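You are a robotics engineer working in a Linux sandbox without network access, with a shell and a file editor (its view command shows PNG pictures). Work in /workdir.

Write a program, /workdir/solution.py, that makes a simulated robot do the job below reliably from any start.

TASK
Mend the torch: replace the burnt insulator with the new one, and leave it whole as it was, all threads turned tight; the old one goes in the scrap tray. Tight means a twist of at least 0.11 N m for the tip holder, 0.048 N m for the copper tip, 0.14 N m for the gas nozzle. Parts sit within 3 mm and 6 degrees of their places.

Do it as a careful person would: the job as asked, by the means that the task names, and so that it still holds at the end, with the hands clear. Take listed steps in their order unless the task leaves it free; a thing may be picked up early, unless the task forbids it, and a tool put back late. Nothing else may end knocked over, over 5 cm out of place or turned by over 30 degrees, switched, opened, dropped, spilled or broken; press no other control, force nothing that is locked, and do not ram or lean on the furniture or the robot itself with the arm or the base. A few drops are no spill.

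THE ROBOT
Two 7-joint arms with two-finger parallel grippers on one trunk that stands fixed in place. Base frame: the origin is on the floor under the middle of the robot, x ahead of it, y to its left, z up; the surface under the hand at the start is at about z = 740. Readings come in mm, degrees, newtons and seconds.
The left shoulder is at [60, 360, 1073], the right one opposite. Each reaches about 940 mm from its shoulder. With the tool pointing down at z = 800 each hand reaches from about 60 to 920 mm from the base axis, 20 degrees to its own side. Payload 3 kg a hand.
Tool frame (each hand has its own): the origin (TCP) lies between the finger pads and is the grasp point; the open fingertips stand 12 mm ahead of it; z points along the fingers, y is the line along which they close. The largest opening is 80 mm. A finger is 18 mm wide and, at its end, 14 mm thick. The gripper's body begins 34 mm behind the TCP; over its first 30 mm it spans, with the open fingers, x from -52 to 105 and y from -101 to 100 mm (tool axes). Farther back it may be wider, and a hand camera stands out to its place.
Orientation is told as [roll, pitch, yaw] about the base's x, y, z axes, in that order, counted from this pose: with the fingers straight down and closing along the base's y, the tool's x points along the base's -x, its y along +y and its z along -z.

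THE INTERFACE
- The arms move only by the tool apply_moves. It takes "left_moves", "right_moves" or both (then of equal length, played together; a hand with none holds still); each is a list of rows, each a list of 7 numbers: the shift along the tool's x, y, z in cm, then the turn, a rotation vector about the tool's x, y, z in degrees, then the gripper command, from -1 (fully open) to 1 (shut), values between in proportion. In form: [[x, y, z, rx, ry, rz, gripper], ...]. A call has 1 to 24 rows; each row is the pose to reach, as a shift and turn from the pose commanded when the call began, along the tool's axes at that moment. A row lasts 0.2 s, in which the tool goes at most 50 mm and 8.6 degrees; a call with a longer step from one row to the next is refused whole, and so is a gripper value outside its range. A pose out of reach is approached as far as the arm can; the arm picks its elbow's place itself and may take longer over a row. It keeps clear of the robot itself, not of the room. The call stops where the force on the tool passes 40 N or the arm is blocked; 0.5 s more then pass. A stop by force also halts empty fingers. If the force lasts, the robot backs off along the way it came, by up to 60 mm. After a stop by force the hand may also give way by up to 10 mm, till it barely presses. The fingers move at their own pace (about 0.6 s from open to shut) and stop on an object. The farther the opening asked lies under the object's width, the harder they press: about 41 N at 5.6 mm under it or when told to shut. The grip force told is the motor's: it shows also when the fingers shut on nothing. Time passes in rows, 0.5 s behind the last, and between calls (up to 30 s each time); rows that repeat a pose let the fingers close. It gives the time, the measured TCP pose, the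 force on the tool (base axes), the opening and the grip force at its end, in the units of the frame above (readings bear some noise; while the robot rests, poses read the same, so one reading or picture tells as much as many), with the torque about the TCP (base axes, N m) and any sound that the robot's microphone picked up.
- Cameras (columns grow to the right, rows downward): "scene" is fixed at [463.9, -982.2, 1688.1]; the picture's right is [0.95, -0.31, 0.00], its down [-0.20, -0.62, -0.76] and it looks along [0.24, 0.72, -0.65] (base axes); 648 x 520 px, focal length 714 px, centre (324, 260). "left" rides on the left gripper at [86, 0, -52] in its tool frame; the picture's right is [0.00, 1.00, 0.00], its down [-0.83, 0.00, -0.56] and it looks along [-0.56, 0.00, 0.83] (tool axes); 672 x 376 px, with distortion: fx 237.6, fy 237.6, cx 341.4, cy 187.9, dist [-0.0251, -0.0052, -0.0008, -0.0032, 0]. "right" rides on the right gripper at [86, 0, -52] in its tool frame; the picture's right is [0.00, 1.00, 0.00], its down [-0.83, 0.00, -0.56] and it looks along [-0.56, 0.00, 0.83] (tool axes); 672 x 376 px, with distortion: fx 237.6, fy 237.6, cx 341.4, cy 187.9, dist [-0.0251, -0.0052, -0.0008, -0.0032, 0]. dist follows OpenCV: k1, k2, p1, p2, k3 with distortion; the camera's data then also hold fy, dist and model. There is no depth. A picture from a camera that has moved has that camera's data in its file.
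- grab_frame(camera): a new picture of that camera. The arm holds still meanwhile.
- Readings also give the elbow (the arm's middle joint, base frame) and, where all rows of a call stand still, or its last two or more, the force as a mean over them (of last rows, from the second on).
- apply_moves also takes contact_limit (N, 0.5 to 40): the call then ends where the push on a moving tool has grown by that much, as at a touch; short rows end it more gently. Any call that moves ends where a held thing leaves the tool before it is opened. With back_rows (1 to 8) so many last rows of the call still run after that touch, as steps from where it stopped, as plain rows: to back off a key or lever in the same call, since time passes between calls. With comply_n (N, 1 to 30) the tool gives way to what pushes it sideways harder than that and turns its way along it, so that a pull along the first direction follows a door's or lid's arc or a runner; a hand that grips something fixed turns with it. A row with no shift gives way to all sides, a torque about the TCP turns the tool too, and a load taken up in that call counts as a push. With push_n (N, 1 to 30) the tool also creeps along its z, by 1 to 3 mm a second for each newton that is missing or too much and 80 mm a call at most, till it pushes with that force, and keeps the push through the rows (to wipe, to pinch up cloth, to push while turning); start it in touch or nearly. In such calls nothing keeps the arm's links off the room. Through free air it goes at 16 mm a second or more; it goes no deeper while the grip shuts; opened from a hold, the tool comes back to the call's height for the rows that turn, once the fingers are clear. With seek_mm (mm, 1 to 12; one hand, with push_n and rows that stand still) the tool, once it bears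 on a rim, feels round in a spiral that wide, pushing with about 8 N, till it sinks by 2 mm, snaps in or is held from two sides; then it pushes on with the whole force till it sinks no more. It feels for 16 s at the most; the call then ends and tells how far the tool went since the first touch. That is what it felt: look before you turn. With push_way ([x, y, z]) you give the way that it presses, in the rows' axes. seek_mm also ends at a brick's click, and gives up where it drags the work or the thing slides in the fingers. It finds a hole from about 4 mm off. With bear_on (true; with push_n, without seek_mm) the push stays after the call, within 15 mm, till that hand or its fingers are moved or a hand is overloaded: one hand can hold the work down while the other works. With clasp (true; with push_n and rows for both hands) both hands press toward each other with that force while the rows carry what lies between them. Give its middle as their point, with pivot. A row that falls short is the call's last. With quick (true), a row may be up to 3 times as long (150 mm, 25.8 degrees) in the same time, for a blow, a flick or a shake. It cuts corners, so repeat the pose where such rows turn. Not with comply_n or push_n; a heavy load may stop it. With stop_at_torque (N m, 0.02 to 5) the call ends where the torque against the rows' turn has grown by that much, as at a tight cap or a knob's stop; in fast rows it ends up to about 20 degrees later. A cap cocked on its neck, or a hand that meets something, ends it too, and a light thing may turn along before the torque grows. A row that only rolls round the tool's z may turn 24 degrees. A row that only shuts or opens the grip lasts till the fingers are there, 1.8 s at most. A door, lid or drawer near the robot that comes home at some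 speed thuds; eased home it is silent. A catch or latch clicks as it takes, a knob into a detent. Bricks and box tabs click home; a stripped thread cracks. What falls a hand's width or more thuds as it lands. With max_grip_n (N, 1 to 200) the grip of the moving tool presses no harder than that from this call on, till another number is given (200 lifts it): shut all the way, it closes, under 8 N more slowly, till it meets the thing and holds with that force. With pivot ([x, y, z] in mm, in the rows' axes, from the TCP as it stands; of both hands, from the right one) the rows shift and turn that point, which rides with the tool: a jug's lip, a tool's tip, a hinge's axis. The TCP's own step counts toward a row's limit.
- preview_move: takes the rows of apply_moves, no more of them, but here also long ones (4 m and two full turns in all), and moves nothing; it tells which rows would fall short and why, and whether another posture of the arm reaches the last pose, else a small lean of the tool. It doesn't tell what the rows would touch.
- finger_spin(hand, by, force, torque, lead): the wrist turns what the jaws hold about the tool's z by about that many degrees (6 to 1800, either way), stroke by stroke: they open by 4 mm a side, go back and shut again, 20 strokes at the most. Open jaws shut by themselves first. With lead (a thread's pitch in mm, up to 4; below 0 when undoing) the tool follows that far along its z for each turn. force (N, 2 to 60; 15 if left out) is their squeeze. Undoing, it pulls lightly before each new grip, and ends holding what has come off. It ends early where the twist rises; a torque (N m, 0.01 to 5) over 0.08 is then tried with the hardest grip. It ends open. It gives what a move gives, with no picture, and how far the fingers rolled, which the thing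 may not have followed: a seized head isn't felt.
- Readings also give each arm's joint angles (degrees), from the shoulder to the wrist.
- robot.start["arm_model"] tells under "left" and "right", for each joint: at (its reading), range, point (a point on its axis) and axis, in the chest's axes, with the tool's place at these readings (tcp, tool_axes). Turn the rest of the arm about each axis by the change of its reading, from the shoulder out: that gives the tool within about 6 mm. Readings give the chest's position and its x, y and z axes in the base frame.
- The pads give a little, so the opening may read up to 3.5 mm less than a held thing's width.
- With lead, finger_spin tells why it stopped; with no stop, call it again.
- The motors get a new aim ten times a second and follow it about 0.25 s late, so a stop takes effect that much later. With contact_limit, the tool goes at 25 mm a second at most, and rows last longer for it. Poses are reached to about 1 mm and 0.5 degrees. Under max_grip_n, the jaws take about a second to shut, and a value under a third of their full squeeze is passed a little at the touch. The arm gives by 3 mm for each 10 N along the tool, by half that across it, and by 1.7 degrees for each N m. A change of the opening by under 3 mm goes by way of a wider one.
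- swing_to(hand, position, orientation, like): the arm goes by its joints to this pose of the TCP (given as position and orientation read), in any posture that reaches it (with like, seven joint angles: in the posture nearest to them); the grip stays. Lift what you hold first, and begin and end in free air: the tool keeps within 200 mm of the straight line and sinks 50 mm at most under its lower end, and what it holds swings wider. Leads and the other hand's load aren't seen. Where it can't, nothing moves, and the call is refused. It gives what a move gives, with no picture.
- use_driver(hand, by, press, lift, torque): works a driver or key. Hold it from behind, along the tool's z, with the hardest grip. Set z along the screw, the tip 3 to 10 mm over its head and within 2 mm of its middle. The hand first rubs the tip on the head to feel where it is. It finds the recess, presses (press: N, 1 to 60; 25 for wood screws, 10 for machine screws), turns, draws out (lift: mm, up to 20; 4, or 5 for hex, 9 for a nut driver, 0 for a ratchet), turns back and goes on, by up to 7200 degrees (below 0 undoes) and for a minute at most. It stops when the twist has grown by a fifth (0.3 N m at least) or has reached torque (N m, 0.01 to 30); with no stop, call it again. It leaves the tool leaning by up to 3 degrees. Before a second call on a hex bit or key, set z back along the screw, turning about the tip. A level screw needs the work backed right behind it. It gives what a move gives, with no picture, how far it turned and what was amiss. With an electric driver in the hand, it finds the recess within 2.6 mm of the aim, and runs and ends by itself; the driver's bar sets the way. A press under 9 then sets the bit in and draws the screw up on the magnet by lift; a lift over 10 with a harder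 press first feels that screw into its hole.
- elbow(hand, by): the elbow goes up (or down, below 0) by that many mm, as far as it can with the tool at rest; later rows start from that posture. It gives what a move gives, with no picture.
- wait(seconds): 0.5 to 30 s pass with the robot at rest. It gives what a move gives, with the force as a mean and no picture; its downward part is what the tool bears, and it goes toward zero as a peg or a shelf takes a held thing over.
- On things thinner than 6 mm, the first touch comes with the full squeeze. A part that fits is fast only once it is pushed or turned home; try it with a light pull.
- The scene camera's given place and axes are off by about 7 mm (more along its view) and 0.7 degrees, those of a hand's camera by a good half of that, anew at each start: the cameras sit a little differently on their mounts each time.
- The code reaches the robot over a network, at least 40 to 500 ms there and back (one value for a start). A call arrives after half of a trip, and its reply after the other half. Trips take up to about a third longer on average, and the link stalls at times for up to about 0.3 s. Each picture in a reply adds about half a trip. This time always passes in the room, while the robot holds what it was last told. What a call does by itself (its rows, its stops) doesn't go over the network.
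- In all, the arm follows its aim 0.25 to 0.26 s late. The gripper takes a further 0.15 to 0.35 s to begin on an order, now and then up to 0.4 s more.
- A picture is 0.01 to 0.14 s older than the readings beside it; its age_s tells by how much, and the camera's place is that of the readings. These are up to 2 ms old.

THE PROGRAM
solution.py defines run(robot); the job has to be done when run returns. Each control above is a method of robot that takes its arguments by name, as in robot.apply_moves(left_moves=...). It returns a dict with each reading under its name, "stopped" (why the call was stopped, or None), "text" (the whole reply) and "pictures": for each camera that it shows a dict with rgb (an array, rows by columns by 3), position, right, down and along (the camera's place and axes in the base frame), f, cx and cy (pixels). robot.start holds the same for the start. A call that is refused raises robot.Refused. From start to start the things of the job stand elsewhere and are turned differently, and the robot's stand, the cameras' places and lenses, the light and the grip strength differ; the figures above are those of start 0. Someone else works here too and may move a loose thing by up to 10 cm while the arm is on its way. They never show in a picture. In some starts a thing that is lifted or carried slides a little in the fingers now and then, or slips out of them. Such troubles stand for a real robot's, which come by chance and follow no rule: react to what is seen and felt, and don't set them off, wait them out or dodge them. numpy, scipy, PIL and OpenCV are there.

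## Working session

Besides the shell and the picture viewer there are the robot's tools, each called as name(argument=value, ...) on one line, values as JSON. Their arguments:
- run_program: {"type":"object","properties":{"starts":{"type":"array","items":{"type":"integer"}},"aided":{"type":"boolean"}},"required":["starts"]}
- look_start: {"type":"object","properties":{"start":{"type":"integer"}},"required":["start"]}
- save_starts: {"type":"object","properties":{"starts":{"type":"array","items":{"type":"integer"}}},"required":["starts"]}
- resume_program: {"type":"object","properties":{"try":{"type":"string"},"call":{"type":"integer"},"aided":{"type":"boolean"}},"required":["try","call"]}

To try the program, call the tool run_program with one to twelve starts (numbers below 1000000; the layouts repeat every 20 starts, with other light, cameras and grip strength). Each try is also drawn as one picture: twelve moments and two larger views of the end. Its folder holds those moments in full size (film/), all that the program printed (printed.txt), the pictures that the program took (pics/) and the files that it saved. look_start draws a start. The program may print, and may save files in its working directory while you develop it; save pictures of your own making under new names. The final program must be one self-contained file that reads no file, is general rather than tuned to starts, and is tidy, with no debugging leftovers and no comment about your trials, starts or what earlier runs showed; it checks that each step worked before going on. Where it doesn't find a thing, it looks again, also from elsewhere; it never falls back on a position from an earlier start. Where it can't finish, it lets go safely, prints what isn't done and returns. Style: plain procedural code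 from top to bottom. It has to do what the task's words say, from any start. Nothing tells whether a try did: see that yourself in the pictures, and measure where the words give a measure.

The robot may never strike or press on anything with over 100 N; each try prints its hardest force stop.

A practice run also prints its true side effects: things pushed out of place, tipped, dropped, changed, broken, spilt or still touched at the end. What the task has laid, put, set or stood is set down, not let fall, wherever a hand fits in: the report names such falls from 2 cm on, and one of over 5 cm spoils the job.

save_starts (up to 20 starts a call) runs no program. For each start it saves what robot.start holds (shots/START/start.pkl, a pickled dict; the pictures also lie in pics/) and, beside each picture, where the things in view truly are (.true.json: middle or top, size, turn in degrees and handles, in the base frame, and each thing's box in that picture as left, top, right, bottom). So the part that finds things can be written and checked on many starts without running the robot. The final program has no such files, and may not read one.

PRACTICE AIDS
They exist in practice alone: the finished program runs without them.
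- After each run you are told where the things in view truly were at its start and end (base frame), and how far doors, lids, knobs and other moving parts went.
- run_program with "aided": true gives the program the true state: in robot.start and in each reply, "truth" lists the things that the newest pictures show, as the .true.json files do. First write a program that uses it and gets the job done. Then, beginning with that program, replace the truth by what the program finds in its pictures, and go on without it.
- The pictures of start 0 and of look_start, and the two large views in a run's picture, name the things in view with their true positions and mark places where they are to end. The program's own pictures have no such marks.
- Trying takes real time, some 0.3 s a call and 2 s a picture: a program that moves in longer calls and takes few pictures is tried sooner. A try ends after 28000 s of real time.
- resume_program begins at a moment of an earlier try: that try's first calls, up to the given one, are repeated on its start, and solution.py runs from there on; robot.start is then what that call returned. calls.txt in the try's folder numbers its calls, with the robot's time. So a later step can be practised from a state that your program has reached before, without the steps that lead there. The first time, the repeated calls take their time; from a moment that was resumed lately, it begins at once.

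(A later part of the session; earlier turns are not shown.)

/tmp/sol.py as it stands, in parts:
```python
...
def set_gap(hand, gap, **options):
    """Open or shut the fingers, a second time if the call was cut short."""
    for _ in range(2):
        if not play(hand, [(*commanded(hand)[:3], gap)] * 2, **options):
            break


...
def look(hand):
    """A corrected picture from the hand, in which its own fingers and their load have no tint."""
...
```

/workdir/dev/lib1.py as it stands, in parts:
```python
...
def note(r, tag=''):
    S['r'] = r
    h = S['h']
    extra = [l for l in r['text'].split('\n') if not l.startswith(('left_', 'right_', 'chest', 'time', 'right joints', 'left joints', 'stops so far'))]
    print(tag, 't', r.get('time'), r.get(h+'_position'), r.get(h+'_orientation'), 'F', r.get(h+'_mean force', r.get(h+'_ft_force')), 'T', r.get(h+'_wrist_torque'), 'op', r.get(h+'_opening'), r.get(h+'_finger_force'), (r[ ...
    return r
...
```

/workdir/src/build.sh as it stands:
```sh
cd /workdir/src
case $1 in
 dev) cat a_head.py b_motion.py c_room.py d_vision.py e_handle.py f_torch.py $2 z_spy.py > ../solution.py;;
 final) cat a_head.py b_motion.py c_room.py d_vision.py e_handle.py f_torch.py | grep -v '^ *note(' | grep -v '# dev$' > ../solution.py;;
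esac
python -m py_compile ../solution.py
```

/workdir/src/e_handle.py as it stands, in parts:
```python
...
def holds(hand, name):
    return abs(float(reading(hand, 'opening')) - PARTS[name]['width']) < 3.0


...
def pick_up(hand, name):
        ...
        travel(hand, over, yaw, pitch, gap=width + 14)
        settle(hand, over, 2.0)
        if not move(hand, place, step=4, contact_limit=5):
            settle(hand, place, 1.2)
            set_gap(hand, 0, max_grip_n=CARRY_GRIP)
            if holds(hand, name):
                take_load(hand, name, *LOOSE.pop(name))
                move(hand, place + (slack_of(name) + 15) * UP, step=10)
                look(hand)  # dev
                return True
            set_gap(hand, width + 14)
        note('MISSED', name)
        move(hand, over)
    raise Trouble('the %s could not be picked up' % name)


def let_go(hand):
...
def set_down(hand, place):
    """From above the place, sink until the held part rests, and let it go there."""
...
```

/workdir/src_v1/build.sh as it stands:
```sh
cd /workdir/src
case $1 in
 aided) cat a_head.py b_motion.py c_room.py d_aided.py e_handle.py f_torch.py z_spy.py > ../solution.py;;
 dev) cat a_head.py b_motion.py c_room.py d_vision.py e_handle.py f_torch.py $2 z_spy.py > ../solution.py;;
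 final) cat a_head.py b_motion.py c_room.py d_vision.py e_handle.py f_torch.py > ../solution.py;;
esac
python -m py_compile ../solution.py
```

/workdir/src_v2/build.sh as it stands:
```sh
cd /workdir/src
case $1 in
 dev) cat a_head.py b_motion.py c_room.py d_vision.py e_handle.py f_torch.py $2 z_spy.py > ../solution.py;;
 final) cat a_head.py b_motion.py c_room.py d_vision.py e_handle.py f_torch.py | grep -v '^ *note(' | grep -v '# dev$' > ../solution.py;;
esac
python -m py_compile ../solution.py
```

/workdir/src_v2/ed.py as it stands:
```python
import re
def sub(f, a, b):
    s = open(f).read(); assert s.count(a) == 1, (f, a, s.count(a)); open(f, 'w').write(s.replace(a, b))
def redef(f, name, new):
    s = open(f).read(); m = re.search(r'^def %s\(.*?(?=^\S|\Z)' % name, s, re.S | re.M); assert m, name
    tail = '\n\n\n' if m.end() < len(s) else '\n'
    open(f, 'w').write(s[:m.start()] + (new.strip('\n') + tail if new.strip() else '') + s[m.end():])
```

```bash
cd /workdir/runs/032_start71; awk '$1>=150 && $1<=200 || /^   #/' log.txt | sed -n '/^150 /,/^200 /p' | cut -c1-250
```

```text
150 PIC right look_from_side<pick_up<fetch | nins [760, -51, 824] y133 t0; gdif [550, 69, 747] y-67 t0; thol [550, -251, 754] y-12 t0; ctip [550, -251, 780] y-12 t0; gnoz [570, -90, 781] y-163 t0; bins [732, 44, 750] y-127 t0; stra [733, 47, 755] y87
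151 300 r travel<pick_up<fetch [549.6, -250.4, 840.9] [0.1, 0.0, 11.9] F[1.3, -0.8, 0.2] T0.01 op43.1/0  
152 PIC right pick_up<fetch<take | nins [760, -51, 824] y133 t0; gdif [550, 69, 747] y-67 t0; thol [550, -251, 754] y-12 t0; ctip [550, -251, 780] y-12 t0; gnoz [570, -90, 781] y-163 t0; bins [732, 44, 750] y-127 t0; stra [733, 47, 755] y87 t0
   # find holder [ 549.9 -251.1  767.6] 0.91
153 302 r travel<pick_up<fetch [549.8, -251.3, 827.9] [0.2, 0.1, 12.4] F[-0.2, 0.4, 0.5] T-0.02 op29.1/0  
154 305 r pick_up<fetch<take [549.1, -252.3, 766.6] [0.2, 0.2, 12.4] F[0.1, -0.4, 0.4] T-0.01 op27.5/0  
155 307 r set_gap<pick_up<fetch [549.2, -252.3, 766.6] [0.2, 0.2, 12.4] F[0.0, 0.5, 0.0] T0.01 op12.7/29  
156 309 r pick_up<fetch<take [549.4, -252.0, 821.4] [0.2, 0.1, 12.4] F[0.4, -0.5, -0.3] T0.03 op8.0/29  
157 PIC right pick_up<fetch<take | nins [760, -51, 824] y133 t0; gdif [550, 69, 747] y-67 t0; thol [550, -253, 774] y-35 t2; ctip [549, -252, 800] y-35 t2; gnoz [570, -90, 781] y-163 t0; bins [732, 44, 750] y-127 t0; stra [733, 47, 755] y87 t0
   # SLID holder [ 0.1 -1.7 34.8] 2 pic 157
158 311 r travel<hover<slide_on [548.7, -252.1, 925.5] [0.2, 0.1, 12.4] F[1.0, -0.1, 0.4] T0.01 op8.0/29  
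159 314 r travel<hover<slide_on [759.6, -50.3, 926.6] [0.1, 0.0, 113.8] F[-0.1, -0.2, -0.3] T-0.02 op8.0/29  
160 315 r travel<hover<slide_on [759.5, -50.5, 923.1] [0.1, 0.1, 113.7] F[0.0, -0.3, -0.1] T0.01 op8.0/30  
161 PIC right slide_on<screw_on | nins [760, -51, 824] y133 t0; gdif [550, 69, 747] y-67 t0; thol [761, -50, 876] y67 t2; ctip [760, -50, 902] y67 t2; gnoz [570, -90, 781] y-163 t0; stra [733, 47, 755] y87 t0
   # SLID holder [ 0.6 -2.2 34.5] 2 pic 161
162 317 r slide_on<screw_on [760.1, -50.2, 898.0] [0.1, 0.0, 113.7] F[-1.0, 0.9, 0.2] T0.03 op7.7/28 row 8 : F changed by as much as was asked; the commanded pos 
163 319 r lower_until_touch<slide_on<screw_on [760.1, -50.2, 898.0] [0.1, 0.1, 113.7] F[-0.4, 0.4, 0.8] T0.00 op7.7/28 row 3 : F changed by as much as was asked; the commanded pos 
   # holder high by 35.4
164 323 r slide_on<screw_on [759.8, -50.3, 898.1] [-0.7, -0.1, 113.7] F[0.4, 1.3, -1.1] T0.01 op7.7/27 row 2 : it sank and bears again, or is held from two sides;  ['the right tool went since the first touch: [-0.3, -0.2, 0.1]']
   # holder after seek 35.5
165 PIC right slide_on<screw_on | nins [760, -51, 824] y133 t0; gdif [550, 69, 747] y-67 t0; thol [760, -50, 850] y67 t0; ctip [760, -50, 876] y67 t0; gnoz [570, -90, 781] y-163 t0; bins [732, 44, 750] y-127 t0; stra [733, 47, 755] y87 t0
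   # SLID holder [ 0.3 -0.3 35.5] -1 pic 165
   # Trouble: the holder does not go down to its seat
166 325 r travel<hover<park [759.6, -51.6, 925.8] [0.1, 0.1, 113.7] F[-0.9, -0.5, 0.6] T0.03 op0.7/0 row 2 : the held thing left the tool; the commanded pose is  
   # Trouble: the holder slipped from the fingers
167 326 r set_gap<regroup [759.8, -51.3, 925.3] [0.1, 0.0, 113.7] F[0.5, 0.2, -1.1] T-0.01 op14.7/0  
168 329 r travel<reach_onto_torch<find_dropped [760.7, -50.3, 919.2] [0.2, -0.1, 23.6] F[-0.1, -0.3, -0.7] T-0.03 op28.8/0  
169 332 r reach_onto_torch<find_dropped<regroup [760.4, -50.2, 862.1] [0.2, -0.1, 23.8] F[0.0, 0.1, 0.1] T-0.02 op28.8/0  
170 333 r set_gap<find_dropped<regroup [760.3, -49.8, 862.2] [0.2, -0.2, 23.9] F[1.4, 3.3, -0.5] T-0.01 op12.3/29  
171 335 r set_gap<leave_torch<find_dropped [760.0, -50.8, 862.3] [0.2, -0.2, 23.9] F[0.3, 0.4, 0.1] T0.00 op27.5/0  
172 336 r leave_torch<find_dropped<regroup [760.3, -50.2, 924.2] [0.3, -0.2, 23.9] F[0.1, 0.0, -0.2] T-0.01 op27.5/0  
173 340 r travel<rest<regroup [399.6, -480.1, 1097.9] [0.3, -0.4, 0.1] F[0.6, 1.0, -0.4] T0.03 op60.3/0  
174 343 r travel<reach_onto_torch<unscrew [759.8, -50.5, 920.6] [0.0, 0.0, -66.3] F[0.1, 0.5, 0.5] T0.02 op28.1/0  
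175 346 r reach_onto_torch<unscrew<take_off [760.5, -50.3, 862.6] [0.1, -0.1, -66.0] F[-0.2, -0.7, -0.3] T-0.03 op28.1/0  
176 349 r regrip<unscrew<take_off [760.4, -50.3, 862.6] [0.1, -0.1, -66.1] F[-1.1, 0.2, 0.4] T-0.01 op12.4/41  
177 351 r turn<unscrew<take_off [760.2, -50.7, 862.6] [0.0, -0.1, 113.8] F[-1.1, -0.8, 0.7] T-0.08 op12.4/40  
178 352 r comes_off<unscrew<take_off [760.4, -49.7, 867.1] [0.0, -0.2, 113.9] F[0.3, 0.4, -1.8] T0.02 op12.2/40  
   # holder off at -0.5
179 354 r take_off<take<screw_on [760.2, -49.5, 915.7] [0.0, -0.2, 113.8] F[-0.1, 0.1, -1.1] T-0.01 op12.2/40  
180 PIC right take_off<take<screw_on | nins [760, -51, 824] y133 t0; gdif [550, 69, 747] y-67 t0; thol [760, -49, 903] y69 t0; ctip [760, -49, 928] y69 t0; gnoz [570, -90, 781] y-163 t0; bins [732, 44, 750] y-127 t0; stra [733, 47, 755] y87 t0
181 355 r travel<hover<slide_on [760.9, -48.9, 924.4] [0.0, -0.2, 113.9] F[0.2, -0.1, 0.0] T-0.01 op12.2/40  
182 PIC right slide_on<screw_on | nins [760, -51, 824] y133 t0; gdif [550, 69, 747] y-67 t0; thol [761, -48, 912] y69 t0; ctip [761, -48, 937] y69 t0; gnoz [570, -90, 781] y-163 t0; bins [732, 44, 750] y-127 t0; stra [733, 47, 755] y87 t0
183 359 r slide_on<screw_on [760.8, -48.9, 868.2] [0.0, -0.2, 113.9] F[0.4, -0.9, 0.2] T0.01 op12.2/40  
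184 360 r settle<slide_on<screw_on [760.8, -49.5, 868.3] [0.0, -0.2, 113.9] F[-0.7, 0.4, -0.5] T-0.02 op12.2/39  
185 361 r lower_until_touch<slide_on<screw_on [760.2, -50.5, 862.7] [0.1, -0.1, 113.8] F[-1.6, -2.5, -1.6] T-0.05 op12.2/40 row 4 : F changed by as much as was asked; the commanded pos 
   # holder high by -0.3
186 PIC right slide_on<screw_on | nins [760, -51, 824] y133 t0; gdif [550, 69, 747] y-67 t0; thol [760, -50, 850] y69 t0; ctip [760, -50, 876] y69 t0; gnoz [570, -90, 781] y-163 t0; bins [732, 44, 750] y-127 t0; stra [733, 47, 755] y87 t0
187 364 r screw_on [760.0, -49.3, 862.0] [0.0, 0.0, -66.3] F[-2.4, -1.4, 0.2] T0.00 op12.2/40  
188 365 r comes_off<screw_on [760.1, -49.3, 862.0] [0.0, 0.0, -66.2] F[-3.4, 0.8, -10.5] T-0.02 op12.2/40  
189 365 r comes_off<screw_on [760.1, -49.3, 862.0] [0.0, 0.0, -66.2] F[-6.4, -0.8, -2.0] T-0.02 op12.2/40  
190 370 r regrip<screw_on [759.7, -49.3, 862.9] [-0.2, 0.3, 114.0] F[1.7, 0.0, 0.2] T0.04 op12.2/40  
191 372 r turn<screw_on [760.1, -50.6, 862.3] [0.1, -0.1, -66.4] F[3.7, 0.3, 0.1] T-0.02 op12.1/39  
192 377 r regrip<screw_on [759.9, -50.1, 862.7] [-0.2, 0.2, 114.1] F[-1.5, -0.7, 1.4] T0.02 op12.1/40  
193 379 r turn<screw_on [759.8, -50.1, 862.0] [0.2, 0.0, -66.4] F[1.7, 0.1, 0.2] T-0.03 op12.1/40  
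194 383 r regrip<screw_on [759.9, -49.9, 861.3] [0.1, 0.2, 113.9] F[-3.2, -0.8, 0.3] T0.01 op12.2/40  
195 386 r turn<screw_on [760.1, -50.3, 860.5] [0.1, -0.1, -66.0] F[-0.3, 0.2, -0.9] T-0.04 op12.2/40  
196 390 r regrip<screw_on [760.1, -50.2, 860.5] [-0.2, 0.1, 114.0] F[-0.1, -0.5, -0.2] T-0.01 op12.2/40  
197 392 r turn<screw_on [760.1, -50.0, 859.8] [0.0, -0.1, -66.3] F[-2.1, -3.7, 0.2] T-0.03 op12.1/40  
198 396 r regrip<screw_on [760.0, -49.8, 860.1] [-0.1, 0.0, 113.6] F[0.9, 0.1, -0.7] T0.00 op12.0/40  
199 398 r turn<screw_on [760.3, -50.5, 859.5] [0.1, -0.1, -66.6] F[-1.8, -1.2, 3.1] T0.03 op12.0/40  
200 403 r regrip<screw_on [759.5, -49.9, 859.1] [0.1, -0.1, 113.9] F[-2.7, 0.0, -0.3] T-0.02 op12.1/40  
```

```bash
cd /workdir/src; cat > /tmp/e.py <<'E'
from ed import *
sub('e_handle.py', """                look(hand)  # dev
                return True
            set_gap(hand, width + 14)
""", """                look(hand)  # dev
                if holds(hand, name):
                    return True
                note('SLID AT LIFT', name)
                set_down(hand, place)
                continue
            set_gap(hand, width + 14)
""")
E
PYTHONPATH=. python /tmp/e.py && bash build.sh dev
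```

```text
(no output)
```

run_program(starts=[71,73,74,75,76,77,78,80,81,82,83,84], aided=true)

```text
start 71: the program ran to its end; ended at 553 s after 303 calls; force stops 0; side effects: none; picture: runs/033_start71/film.png
truly, at the start (base frame, mm): new insulator middle [669.0, -184.0, 746.0], turned 126.0 degrees; copper tip middle [760.0, -50.0, 870.0], turned -90.0 degrees; gas nozzle middle [760.0, -50.0, 847.0], turned -90.0 degrees; scrap top [733.0, 47.0, 744.0], turned 87.0 degrees
truly, at the end (base frame, mm): new insulator middle [760.0, -49.0, 824.0], turned 132.0 degrees; copper tip middle [760.0, -50.0, 870.0], turned 61.0 degrees; gas nozzle middle [760.0, -50.0, 847.0], turned -82.0 degrees; burnt insulator middle [731.0, 45.0, 750.0], turned -137.0 degrees; scrap top [733.0, 47.0, 744.0], turned 87.0 degrees
SLID holder [-4.  -0.4  5.9] 4 pic 100
SLID holder [-3.2 -0.8  5.7] 4 pic 104
SLID diffuser [-0.4 -1.2  2.2] 0 pic 244
The torch is mended.

start 73: the program ran to its end; ended at 612 s after 320 calls; force stops 0; side effects: none; picture: runs/033_start73/film.png
truly, at the start (base frame, mm): new insulator middle [737.0, -1.0, 746.0], turned -120.0 degrees; gas nozzle middle [710.0, -100.0, 847.0], turned -90.0 degrees; scrap top [553.0, -159.0, 744.0], turned -72.0 degrees; scrap tray middle [553.0, -159.0, 755.0], turned -72.0 degrees
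truly, at the end (base frame, mm): new insulator middle [710.0, -99.0, 824.0], turned -125.0 degrees; copper tip middle [710.0, -100.0, 870.0], turned 74.0 degrees; gas nozzle middle [710.0, -100.0, 847.0], turned -80.0 degrees; burnt insulator middle [556.0, -159.0, 750.0], turned -84.0 degrees; scrap top [553.0, -159.0, 744.0], turned -72.0 degrees
The torch is mended.

start 74: the program ran to its end; ended at 569 s after 296 calls; force stops 0; side effects: none; picture: runs/033_start74/film.png
truly, at the start (base frame, mm): new insulator middle [523.0, 176.0, 746.0], turned -168.0 degrees; gas nozzle middle [660.0, 50.0, 847.0], turned -90.0 degrees; scrap top [630.0, 232.0, 744.0], turned -86.0 degrees; scrap tray middle [630.0, 232.0, 755.0], turned -86.0 degrees; leaflet middle [897.0, -28.0, 873.0], turned -76.0 degrees
truly, at the end (base frame, mm): copper tip middle [660.0, 50.0, 870.0], turned -110.0 degrees; gas nozzle middle [660.0, 50.0, 847.0], turned -95.0 degrees; burnt insulator middle [633.0, 230.0, 750.0], turned -81.0 degrees; scrap top [630.0, 232.0, 744.0], turned -86.0 degrees
The torch is mended.

start 75: the program ran to its end; ended at 624 s after 304 calls; force stops 0; side effects: none; picture: runs/033_start75/film.png
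truly, at the start (base frame, mm): new insulator middle [648.0, -36.0, 746.0], turned 90.0 degrees; gas nozzle middle [760.0, -100.0, 847.0], turned -90.0 degrees; scrap top [842.0, -73.0, 744.0], turned -123.0 degrees
truly, at the end (base frame, mm): new insulator middle [760.0, -99.0, 824.0], turned 80.0 degrees; copper tip middle [760.0, -100.0, 870.0], turned 76.0 degrees; gas nozzle middle [760.0, -100.0, 847.0], turned -79.0 degrees; burnt insulator middle [839.0, -74.0, 750.0], turned -116.0 degrees; scrap top [842.0, -73.0, 744.0], turned -123.0 degrees
SLID diffuser [0.1 0.1 2.5] 1 pic 63
SLID diffuser [0.2 0.  2.9] 1 pic 67
SLID diffuser [-0.1 -0.8  2.7] 0 pic 249
SLID diffuser [ 0.5 -0.7  3. ] 0 pic 253
The torch is mended.

start 76: the program ran to its end; ended at 753 s after 358 calls; force stops 0; side effects: none; picture: runs/033_start76/film.png
truly, at the start (base frame, mm): new insulator middle [597.0, -99.0, 746.0], turned -41.0 degrees; copper tip middle [710.0, -100.0, 870.0], turned -90.0 degrees; gas nozzle middle [710.0, -100.0, 847.0], turned -90.0 degrees; scrap top [775.0, -5.0, 744.0], turned -122.0 degrees; scrap tray middle [775.0, -5.0, 755.0], turned -122.0 degrees
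truly, at the end (base frame, mm): new insulator middle [710.0, -101.0, 824.0], turned -27.0 degrees; copper tip middle [710.0, -100.0, 870.0], turned 72.0 degrees; gas nozzle middle [710.0, -100.0, 847.0], turned -78.0 degrees; burnt insulator middle [776.0, -7.0, 750.0], turned -109.0 degrees; scrap top [775.0, -5.0, 744.0], turned -122.0 degrees
SLID holder [ 2.   0.  -1.2] 0 pic 114
The torch is mended.

start 77: the program ran to its end; ended at 568 s after 299 calls; force stops 0; side effects: none; picture: runs/033_start77/film.png
truly, at the start (base frame, mm): new insulator middle [501.0, -104.0, 746.0], turned -55.0 degrees; copper tip middle [660.0, -100.0, 870.0], turned -90.0 degrees; gas nozzle middle [660.0, -100.0, 847.0], turned -90.0 degrees; scrap top [588.0, -1.0, 744.0], turned -115.0 degrees; leaflet middle [898.0, -258.0, 873.0], turned -104.0 degrees; scrap tray middle [588.0, -1.0, 755.0], turned -115.0 degrees
truly, at the end (base frame, mm): new insulator middle [660.0, -100.0, 824.0], turned -62.0 degrees; copper tip middle [660.0, -100.0, 870.0], turned 67.0 degrees; gas nozzle middle [660.0, -100.0, 847.0], turned -83.0 degrees; burnt insulator middle [588.0, -3.0, 750.0], turned -134.0 degrees; scrap top [588.0, -1.0, 744.0], turned -115.0 degrees
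The torch is mended.

start 78: the program ran to its end; ended at 675 s after 337 calls; force stops 0; side effects: none; picture: runs/033_start78/film.png
truly, at the start (base frame, mm): new insulator middle [642.0, 90.0, 746.0], turned 48.0 degrees; gas nozzle middle [660.0, 50.0, 847.0], turned -90.0 degrees; scrap top [468.0, -44.0, 744.0], turned -56.0 degrees
truly, at the end (base frame, mm): copper tip middle [660.0, 50.0, 870.0], turned -109.0 degrees; gas nozzle middle [660.0, 50.0, 847.0], turned -96.0 degrees; burnt insulator middle [469.0, -43.0, 750.0], turned -53.0 degrees; scrap top [468.0, -44.0, 744.0], turned -56.0 degrees
The torch is mended.

start 80: the program ran to its end; ended at 614 s after 306 calls; force stops 0; side effects: none; picture: runs/033_start80/film.png
truly, at the start (base frame, mm): new insulator middle [674.0, -246.0, 746.0], turned 96.0 degrees; gas nozzle middle [760.0, -100.0, 847.0], turned -90.0 degrees; scrap top [766.0, 59.0, 744.0], turned -178.0 degrees; scrap tray middle [766.0, 59.0, 755.0], turned -178.0 degrees
truly, at the end (base frame, mm): new insulator middle [760.0, -100.0, 824.0], turned 94.0 degrees; copper tip middle [760.0, -100.0, 870.0], turned 73.0 degrees; gas nozzle middle [760.0, -100.0, 847.0], turned -85.0 degrees; burnt insulator middle [766.0, 54.0, 750.0], turned -44.0 degrees; scrap top [766.0, 59.0, 744.0], turned -178.0 degrees
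The torch is mended.

start 81: the program ran to its end; ended at 495 s after 214 calls; force stops 0; side effects: none; picture: runs/033_start81/film.png
truly, at the start (base frame, mm): new insulator middle [841.0, 0.0, 746.0], turned 108.0 degrees; gas nozzle middle [810.0, -100.0, 847.0], turned -90.0 degrees; scrap top [713.0, -59.0, 744.0], turned -86.0 degrees
truly, at the end (base frame, mm): new insulator middle [899.0, -23.0, 746.0], turned 112.0 degrees; gas diffuser middle [530.0, -100.0, 747.0], turned -76.0 degrees; tip holder middle [590.0, 120.0, 754.0], turned 31.0 degrees; copper tip middle [590.0, 120.0, 780.0], turned 31.0 degrees; gas nozzle middle [630.0, -260.0, 781.0], turned 179.0 degrees; burnt insulator middle [715.0, -59.0, 750.0], turned -109.0 degrees; scrap top [713.0, -59.0, 744.0], turned -86.0 degrees
MOVED new insulator [ 44.3 -16.4   0. ]
Trouble: the new insulator is out of reach
Trouble: the new insulator is out of reach
Trouble: the new insulator is out of reach
Trouble: the new insulator is out of reach
Trouble: the new insulator is out of reach
Not done: put the new insulator on; screw the tip holder on; tighten the tip holder; tighten the copper tip; put the gas diffuser on; screw the gas nozzle on; tighten the gas nozzle

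start 82: the program ran to its end; ended at 625 s after 317 calls; force stops 0; side effects: none; picture: runs/033_start82/film.png
truly, at the start (base frame, mm): new insulator middle [535.0, -206.0, 746.0], turned 121.0 degrees; gas nozzle middle [760.0, -100.0, 847.0], turned -90.0 degrees; scrap top [676.0, -79.0, 744.0], turned 70.0 degrees; scrap tray middle [676.0, -79.0, 755.0], turned 70.0 degrees
truly, at the end (base frame, mm): copper tip middle [760.0, -100.0, 870.0], turned 73.0 degrees; gas nozzle middle [760.0, -100.0, 847.0], turned -82.0 degrees; burnt insulator middle [677.0, -79.0, 750.0], turned -111.0 degrees; scrap top [676.0, -79.0, 744.0], turned 70.0 degrees
MOVED new insulator [-7.9 98.8  0. ]
The torch is mended.

start 83: the program ran to its end; ended at 656 s after 375 calls; force stops 0; side effects: none; picture: runs/033_start83/film.png
truly, at the start (base frame, mm): new insulator middle [864.0, 39.0, 746.0], turned 17.0 degrees; gas nozzle middle [810.0, -100.0, 847.0], turned -90.0 degrees; scrap top [702.0, -58.0, 744.0], turned -94.0 degrees
truly, at the end (base frame, mm): new insulator middle [810.0, -100.0, 824.0], turned 122.0 degrees; tip holder middle [810.0, -100.0, 844.0], turned 75.0 degrees; copper tip middle [810.0, -100.0, 870.0], turned 75.0 degrees; gas nozzle middle [810.0, -100.0, 847.0], turned -84.0 degrees; burnt insulator middle [704.0, -57.0, 750.0], turned -109.0 degrees; scrap top [702.0, -58.0, 744.0], turned -94.0 degrees
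MOVED new insulator [  7.7 -63.9   0. ]
The torch is mended.

start 84: the program ran to its end; ended at 732 s after 390 calls; force stops 0; side effects: none; picture: runs/033_start84/film.png
truly, at the start (base frame, mm): new insulator middle [794.0, -89.0, 746.0], turned 56.0 degrees; gas nozzle middle [710.0, -50.0, 847.0], turned -90.0 degrees; scrap top [739.0, 54.0, 744.0], turned 112.0 degrees
truly, at the end (base frame, mm): new insulator middle [709.0, -50.0, 824.0], turned 80.0 degrees; copper tip middle [710.0, -50.0, 870.0], turned 60.0 degrees; gas nozzle middle [710.0, -50.0, 847.0], turned -82.0 degrees; burnt insulator middle [738.0, 52.0, 750.0], turned -93.0 degrees; scrap top [739.0, 54.0, 744.0], turned 112.0 degrees
Trouble: it is not tight yet
Trouble: it is not tight yet
The torch is mended.
```

```bash
cd /workdir/runs/033_start81; grep -n -E 'survey' log.txt | tail -1 | cut -c1-300; sed -n '/PIC right put_in_tray<scrap/,$p' log.txt | cut -c1-220 | head -60
```

```text
31:   # survey [ 810.6 -100.1  740. ] -90 (array([ 919.3, -228.4,  740. ]), np.float64(-3.0)) {'new insulator': (array([842.3,  -1.4, 740. ]), array([0., 0., 1.]))}
124 PIC right put_in_tray<scrap | nins [841, 0, 746] y108 t0; thol [590, 120, 754] y31 t0; ctip [590, 120, 780] y31 t0; gnoz [630, -260, 781] y179 t0; bins [715, -59, 750] y-109 t0; stra [713, -59, 755] y-86 t0
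   # tray score 0.8646885
   # tray (array([714., -58., 740.]), 93.0)
   # find burnt insulator [718.  -59.  745.8] 0.99
125 279 r travel<pick_up<fetch [712.4, -59.5, 840.8] [0.2, 0.0, -0.3] F[-0.2, -0.3, -0.6] T0.00 op32.1/0  
126 285 r travel<pick_up<fetch [824.2, -9.9, 840.6] [-0.2, 25.7, -176.3] F[0.2, -0.1, 0.0] T-0.02 op50.0/0  
127 286 r travel<pick_up<fetch [842.5, -1.0, 841.2] [0.0, 30.0, -145.1] F[0.5, 0.4, -0.3] T-0.02 op50.0/0  
128 288 r travel<pick_up<fetch [842.3, -1.9, 796.1] [0.0, 30.1, -145.2] F[0.8, 0.0, -0.3] T0.01 op50.0/0  
129 PIC right pick_up<fetch<take | nins [900, -24, 746] y113 t0; ctip [590, 120, 780] y31 t0; gnoz [630, -260, 781] y179 t0; stra [713, -59, 755] y-86 t0
   # find new insulator [886.3 -17.4 745.8] 0.86
   #   lying? [886.3 -17.4 745.8] None 0.86
   # MOVED new insulator [ 44.3 -16.4   0. ]
130 289 r travel<look_round<pick_up [842.6, -1.4, 841.5] [-0.1, 30.0, -145.2] F[-0.6, 0.3, -1.0] T0.00 op50.0/0  
131 295 r travel<look_round<pick_up [781.2, -58.6, 960.1] [-0.2, 2.3, 37.2] F[0.1, 0.1, -0.4] T-0.03 op79.9/0  
132 296 r travel<look_round<pick_up [785.0, -59.8, 969.6] [0.1, 0.4, 22.5] F[-1.2, -0.2, -0.5] T-0.01 op79.9/0  
133 PIC right look_round<pick_up<fetch | nins [899, -23, 746] y112 t0; thol [590, 120, 754] y31 t0; ctip [590, 120, 780] y31 t0; gnoz [630, -260, 781] y179 t0; bins [715, -59, 750] y-109 t0; stra [713, -59, 755] y-86 t0
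134 299 r travel<look_round<pick_up [796.1, -96.3, 970.2] [-0.2, 0.0, 92.7] F[-0.1, 0.4, -0.1] T-0.03 op79.9/0  
135 PIC right look_round<pick_up<fetch | nins [899, -23, 746] y112 t0; gdif [530, -100, 747] y-76 t0; thol [590, 120, 754] y31 t0; ctip [590, 120, 780] y31 t0; gnoz [630, -260, 781] y179 t0; bins [715, -59, 750] y-109 t0
136 303 r travel<look_round<pick_up [767.3, -26.7, 969.8] [-0.1, -0.1, -47.9] F[-0.9, -0.9, 0.2] T0.01 op79.9/0  
137 PIC right look_round<pick_up<fetch | nins [899, -23, 746] y112 t0; gdif [530, -100, 747] y-76 t0; ctip [590, 120, 780] y31 t0; gnoz [630, -260, 781] y179 t0; bins [715, -59, 750] y-109 t0; stra [713, -59, 755] y-86 t
   # find new insulator [902.6 -23.8 745.8] 0.66
   #   lying? [902.6 -23.8 745.8] None 0.66
138 308 r travel<look_round<sight [785.2, -60.2, 970.1] [-0.1, 0.0, 22.9] F[0.1, 0.2, -0.7] T0.00 op79.9/0  
139 PIC right look_round<sight<pick_up | nins [899, -23, 746] y112 t0; thol [590, 120, 754] y31 t0; ctip [590, 120, 780] y31 t0; gnoz [630, -260, 781] y179 t0; bins [715, -59, 750] y-109 t0; stra [713, -59, 755] y-86 t0
   # find new insulator [902.6 -21.8 745.8] 0.81
   #   lying? [902.6 -21.8 745.8] None 0.81
140 314 r travel<rest<fetch [400.7, -480.2, 1100.4] [0.0, 0.1, -0.1] F[-1.3, -1.0, 0.9] T-0.01 op60.1/0  
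141 318 l travel<look_round<pick_up [783.7, 28.9, 973.1] [-0.1, -0.1, -24.4] F[-0.8, 0.2, 0.4] T0.00 op80.0/0  
142 PIC left look_round<pick_up<fetch | nins [899, -23, 746] y112 t0; thol [590, 120, 754] y31 t0; ctip [590, 120, 780] y31 t0; gnoz [630, -260, 781] y179 t0; bins [715, -59, 750] y-109 t0; stra [713, -59, 755] y-86 t0
143 321 l travel<look_round<pick_up [765.1, -2.6, 971.4] [-0.3, -0.1, 45.6] F[0.3, 0.4, -0.4] T-0.06 op80.0/0  
144 PIC left look_round<pick_up<fetch | nins [899, -23, 746] y112 t0; thol [590, 120, 754] y31 t0; ctip [590, 120, 780] y31 t0; gnoz [630, -260, 781] y179 t0; bins [715, -59, 750] y-109 t0; stra [713, -59, 755] y-86 t0
145 325 l travel<look_round<pick_up [796.3, 65.7, 970.6] [0.3, -0.1, -94.7] F[-0.2, 0.5, -0.3] T0.03 op80.0/0  
146 PIC left look_round<pick_up<fetch | nins [899, -23, 746] y112 t0; gdif [530, -100, 747] y-76 t0; thol [590, 120, 754] y31 t0; ctip [590, 120, 780] y31 t0; gnoz [630, -260, 781] y179 t0; bins [715, -59, 750] y-109 t0;
   # find new insulator [901.6 -24.4 745.8] 0.75
   #   lying? [901.6 -24.4 745.8] None 0.75
147 330 l travel<look_round<sight [783.7, 30.2, 971.8] [-0.1, -0.5, -24.2] F[-0.5, -0.2, 0.2] T-0.01 op80.0/0  
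148 PIC left look_round<sight<pick_up | nins [899, -23, 746] y112 t0; thol [590, 120, 754] y31 t0; ctip [590, 120, 780] y31 t0; gnoz [630, -260, 781] y179 t0; bins [715, -59, 750] y-109 t0; stra [713, -59, 755] y-86 t0
   # find new insulator [899.6 -22.4 745.8] 0.84
   #   lying? [899.6 -22.4 745.8] None 0.84
   # Trouble: the new insulator is out of reach
149 337 l travel<rest<regroup [404.3, 478.8, 1100.6] [0.1, -0.2, -0.2] F[-1.3, 0.2, -0.6] T0.00 op60.1/0  
150 341 r travel<look_round<pick_up [796.6, -64.0, 969.1] [0.0, 0.1, 22.1] F[0.8, 0.8, 1.6] T-0.03 op79.9/0  
151 PIC right look_round<pick_up<fetch | nins [899, -23, 746] y112 t0; thol [590, 120, 754] y31 t0; ctip [590, 120, 780] y31 t0; gnoz [630, -260, 781] y179 t0; bins [715, -59, 750] y-109 t0; stra [713, -59, 755] y-86 t0
152 344 r travel<look_round<pick_up [807.0, -101.0, 970.4] [0.0, 0.2, 92.3] F[0.4, -0.7, 0.7] T0.05 op79.9/0  
153 PIC right look_round<pick_up<fetch | nins [899, -23, 746] y112 t0; gdif [530, -100, 747] y-76 t0; thol [590, 120, 754] y31 t0; gnoz [630, -260, 781] y179 t0; bins [715, -59, 750] y-109 t0; stra [713, -59, 755] y-86 t
154 348 r travel<look_round<pick_up [779.5, -30.2, 968.7] [0.2, -0.1, -48.3] F[0.4, -0.7, -0.2] T0.04 op79.9/0  
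155 PIC right look_round<pick_up<fetch | nins [899, -23, 746] y112 t0; gdif [530, -100, 747] y-76 t0; gnoz [630, -260, 781] y179 t0; bins [715, -59, 750] y-109 t0; stra [713, -59, 755] y-86 t0
   # find new insulator [903.1 -22.6 745.8] 0.69
   #   lying? [903.1 -22.6 745.8] None 0.69
156 353 r travel<look_round<sight [797.3, -63.2, 969.2] [-0.2, 0.0, 22.2] F[-0.1, -0.1, 0.0] T-0.02 op79.9/0  
157 PIC right look_round<sight<pick_up | nins [899, -23, 746] y112 t0; thol [590, 120, 754] y31 t0; ctip [590, 120, 780] y31 t0; gnoz [630, -260, 781] y179 t0; bins [715, -59, 750] y-109 t0; stra [713, -59, 755] y-86 t0
   # find new insulator [903.1 -22.6 745.8] 0.78
   #   lying? [903.1 -22.6 745.8] None 0.78
158 358 r travel<rest<fetch [398.4, -478.9, 1098.7] [0.1, 0.1, 0.0] F[1.4, 0.3, -0.5] T0.02 op59.8/0  
159 363 l travel<look_round<pick_up [784.3, 27.6, 972.1] [-0.1, -0.2, -24.5] F[-0.3, -0.2, 0.3] T-0.03 op80.0/0  
160 PIC left look_round<pick_up<fetch | nins [899, -23, 746] y112 t0; thol [590, 120, 754] y31 t0; ctip [590, 120, 780] y31 t0; gnoz [630, -260, 781] y179 t0; bins [715, -59, 750] y-109 t0; stra [713, -59, 755] y-86 t0
161 366 l travel<look_round<pick_up [765.5, -3.5, 971.8] [-0.3, -0.3, 45.7] F[-0.1, 0.1, 1.1] T0.01 op80.0/0  
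162 PIC left look_round<pick_up<fetch | nins [899, -23, 746] y112 t0; thol [590, 120, 754] y31 t0; ctip [590, 120, 780] y31 t0; gnoz [630, -260, 781] y179 t0; bins [715, -59, 750] y-109 t0; stra [713, -59, 755] y-86 t0
163 370 l travel<look_round<pick_up [796.7, 65.7, 971.5] [0.1, 0.0, -94.8] F[0.5, 0.4, -0.7] T0.01 op80.0/0  
164 PIC left look_round<pick_up<fetch | nins [899, -23, 746] y112 t0; gdif [530, -100, 747] y-76 t0; thol [590, 120, 754] y31 t0; ctip [590, 120, 780] y31 t0; gnoz [630, -260, 781] y179 t0; bins [715, -59, 750] y-109 t0;
```

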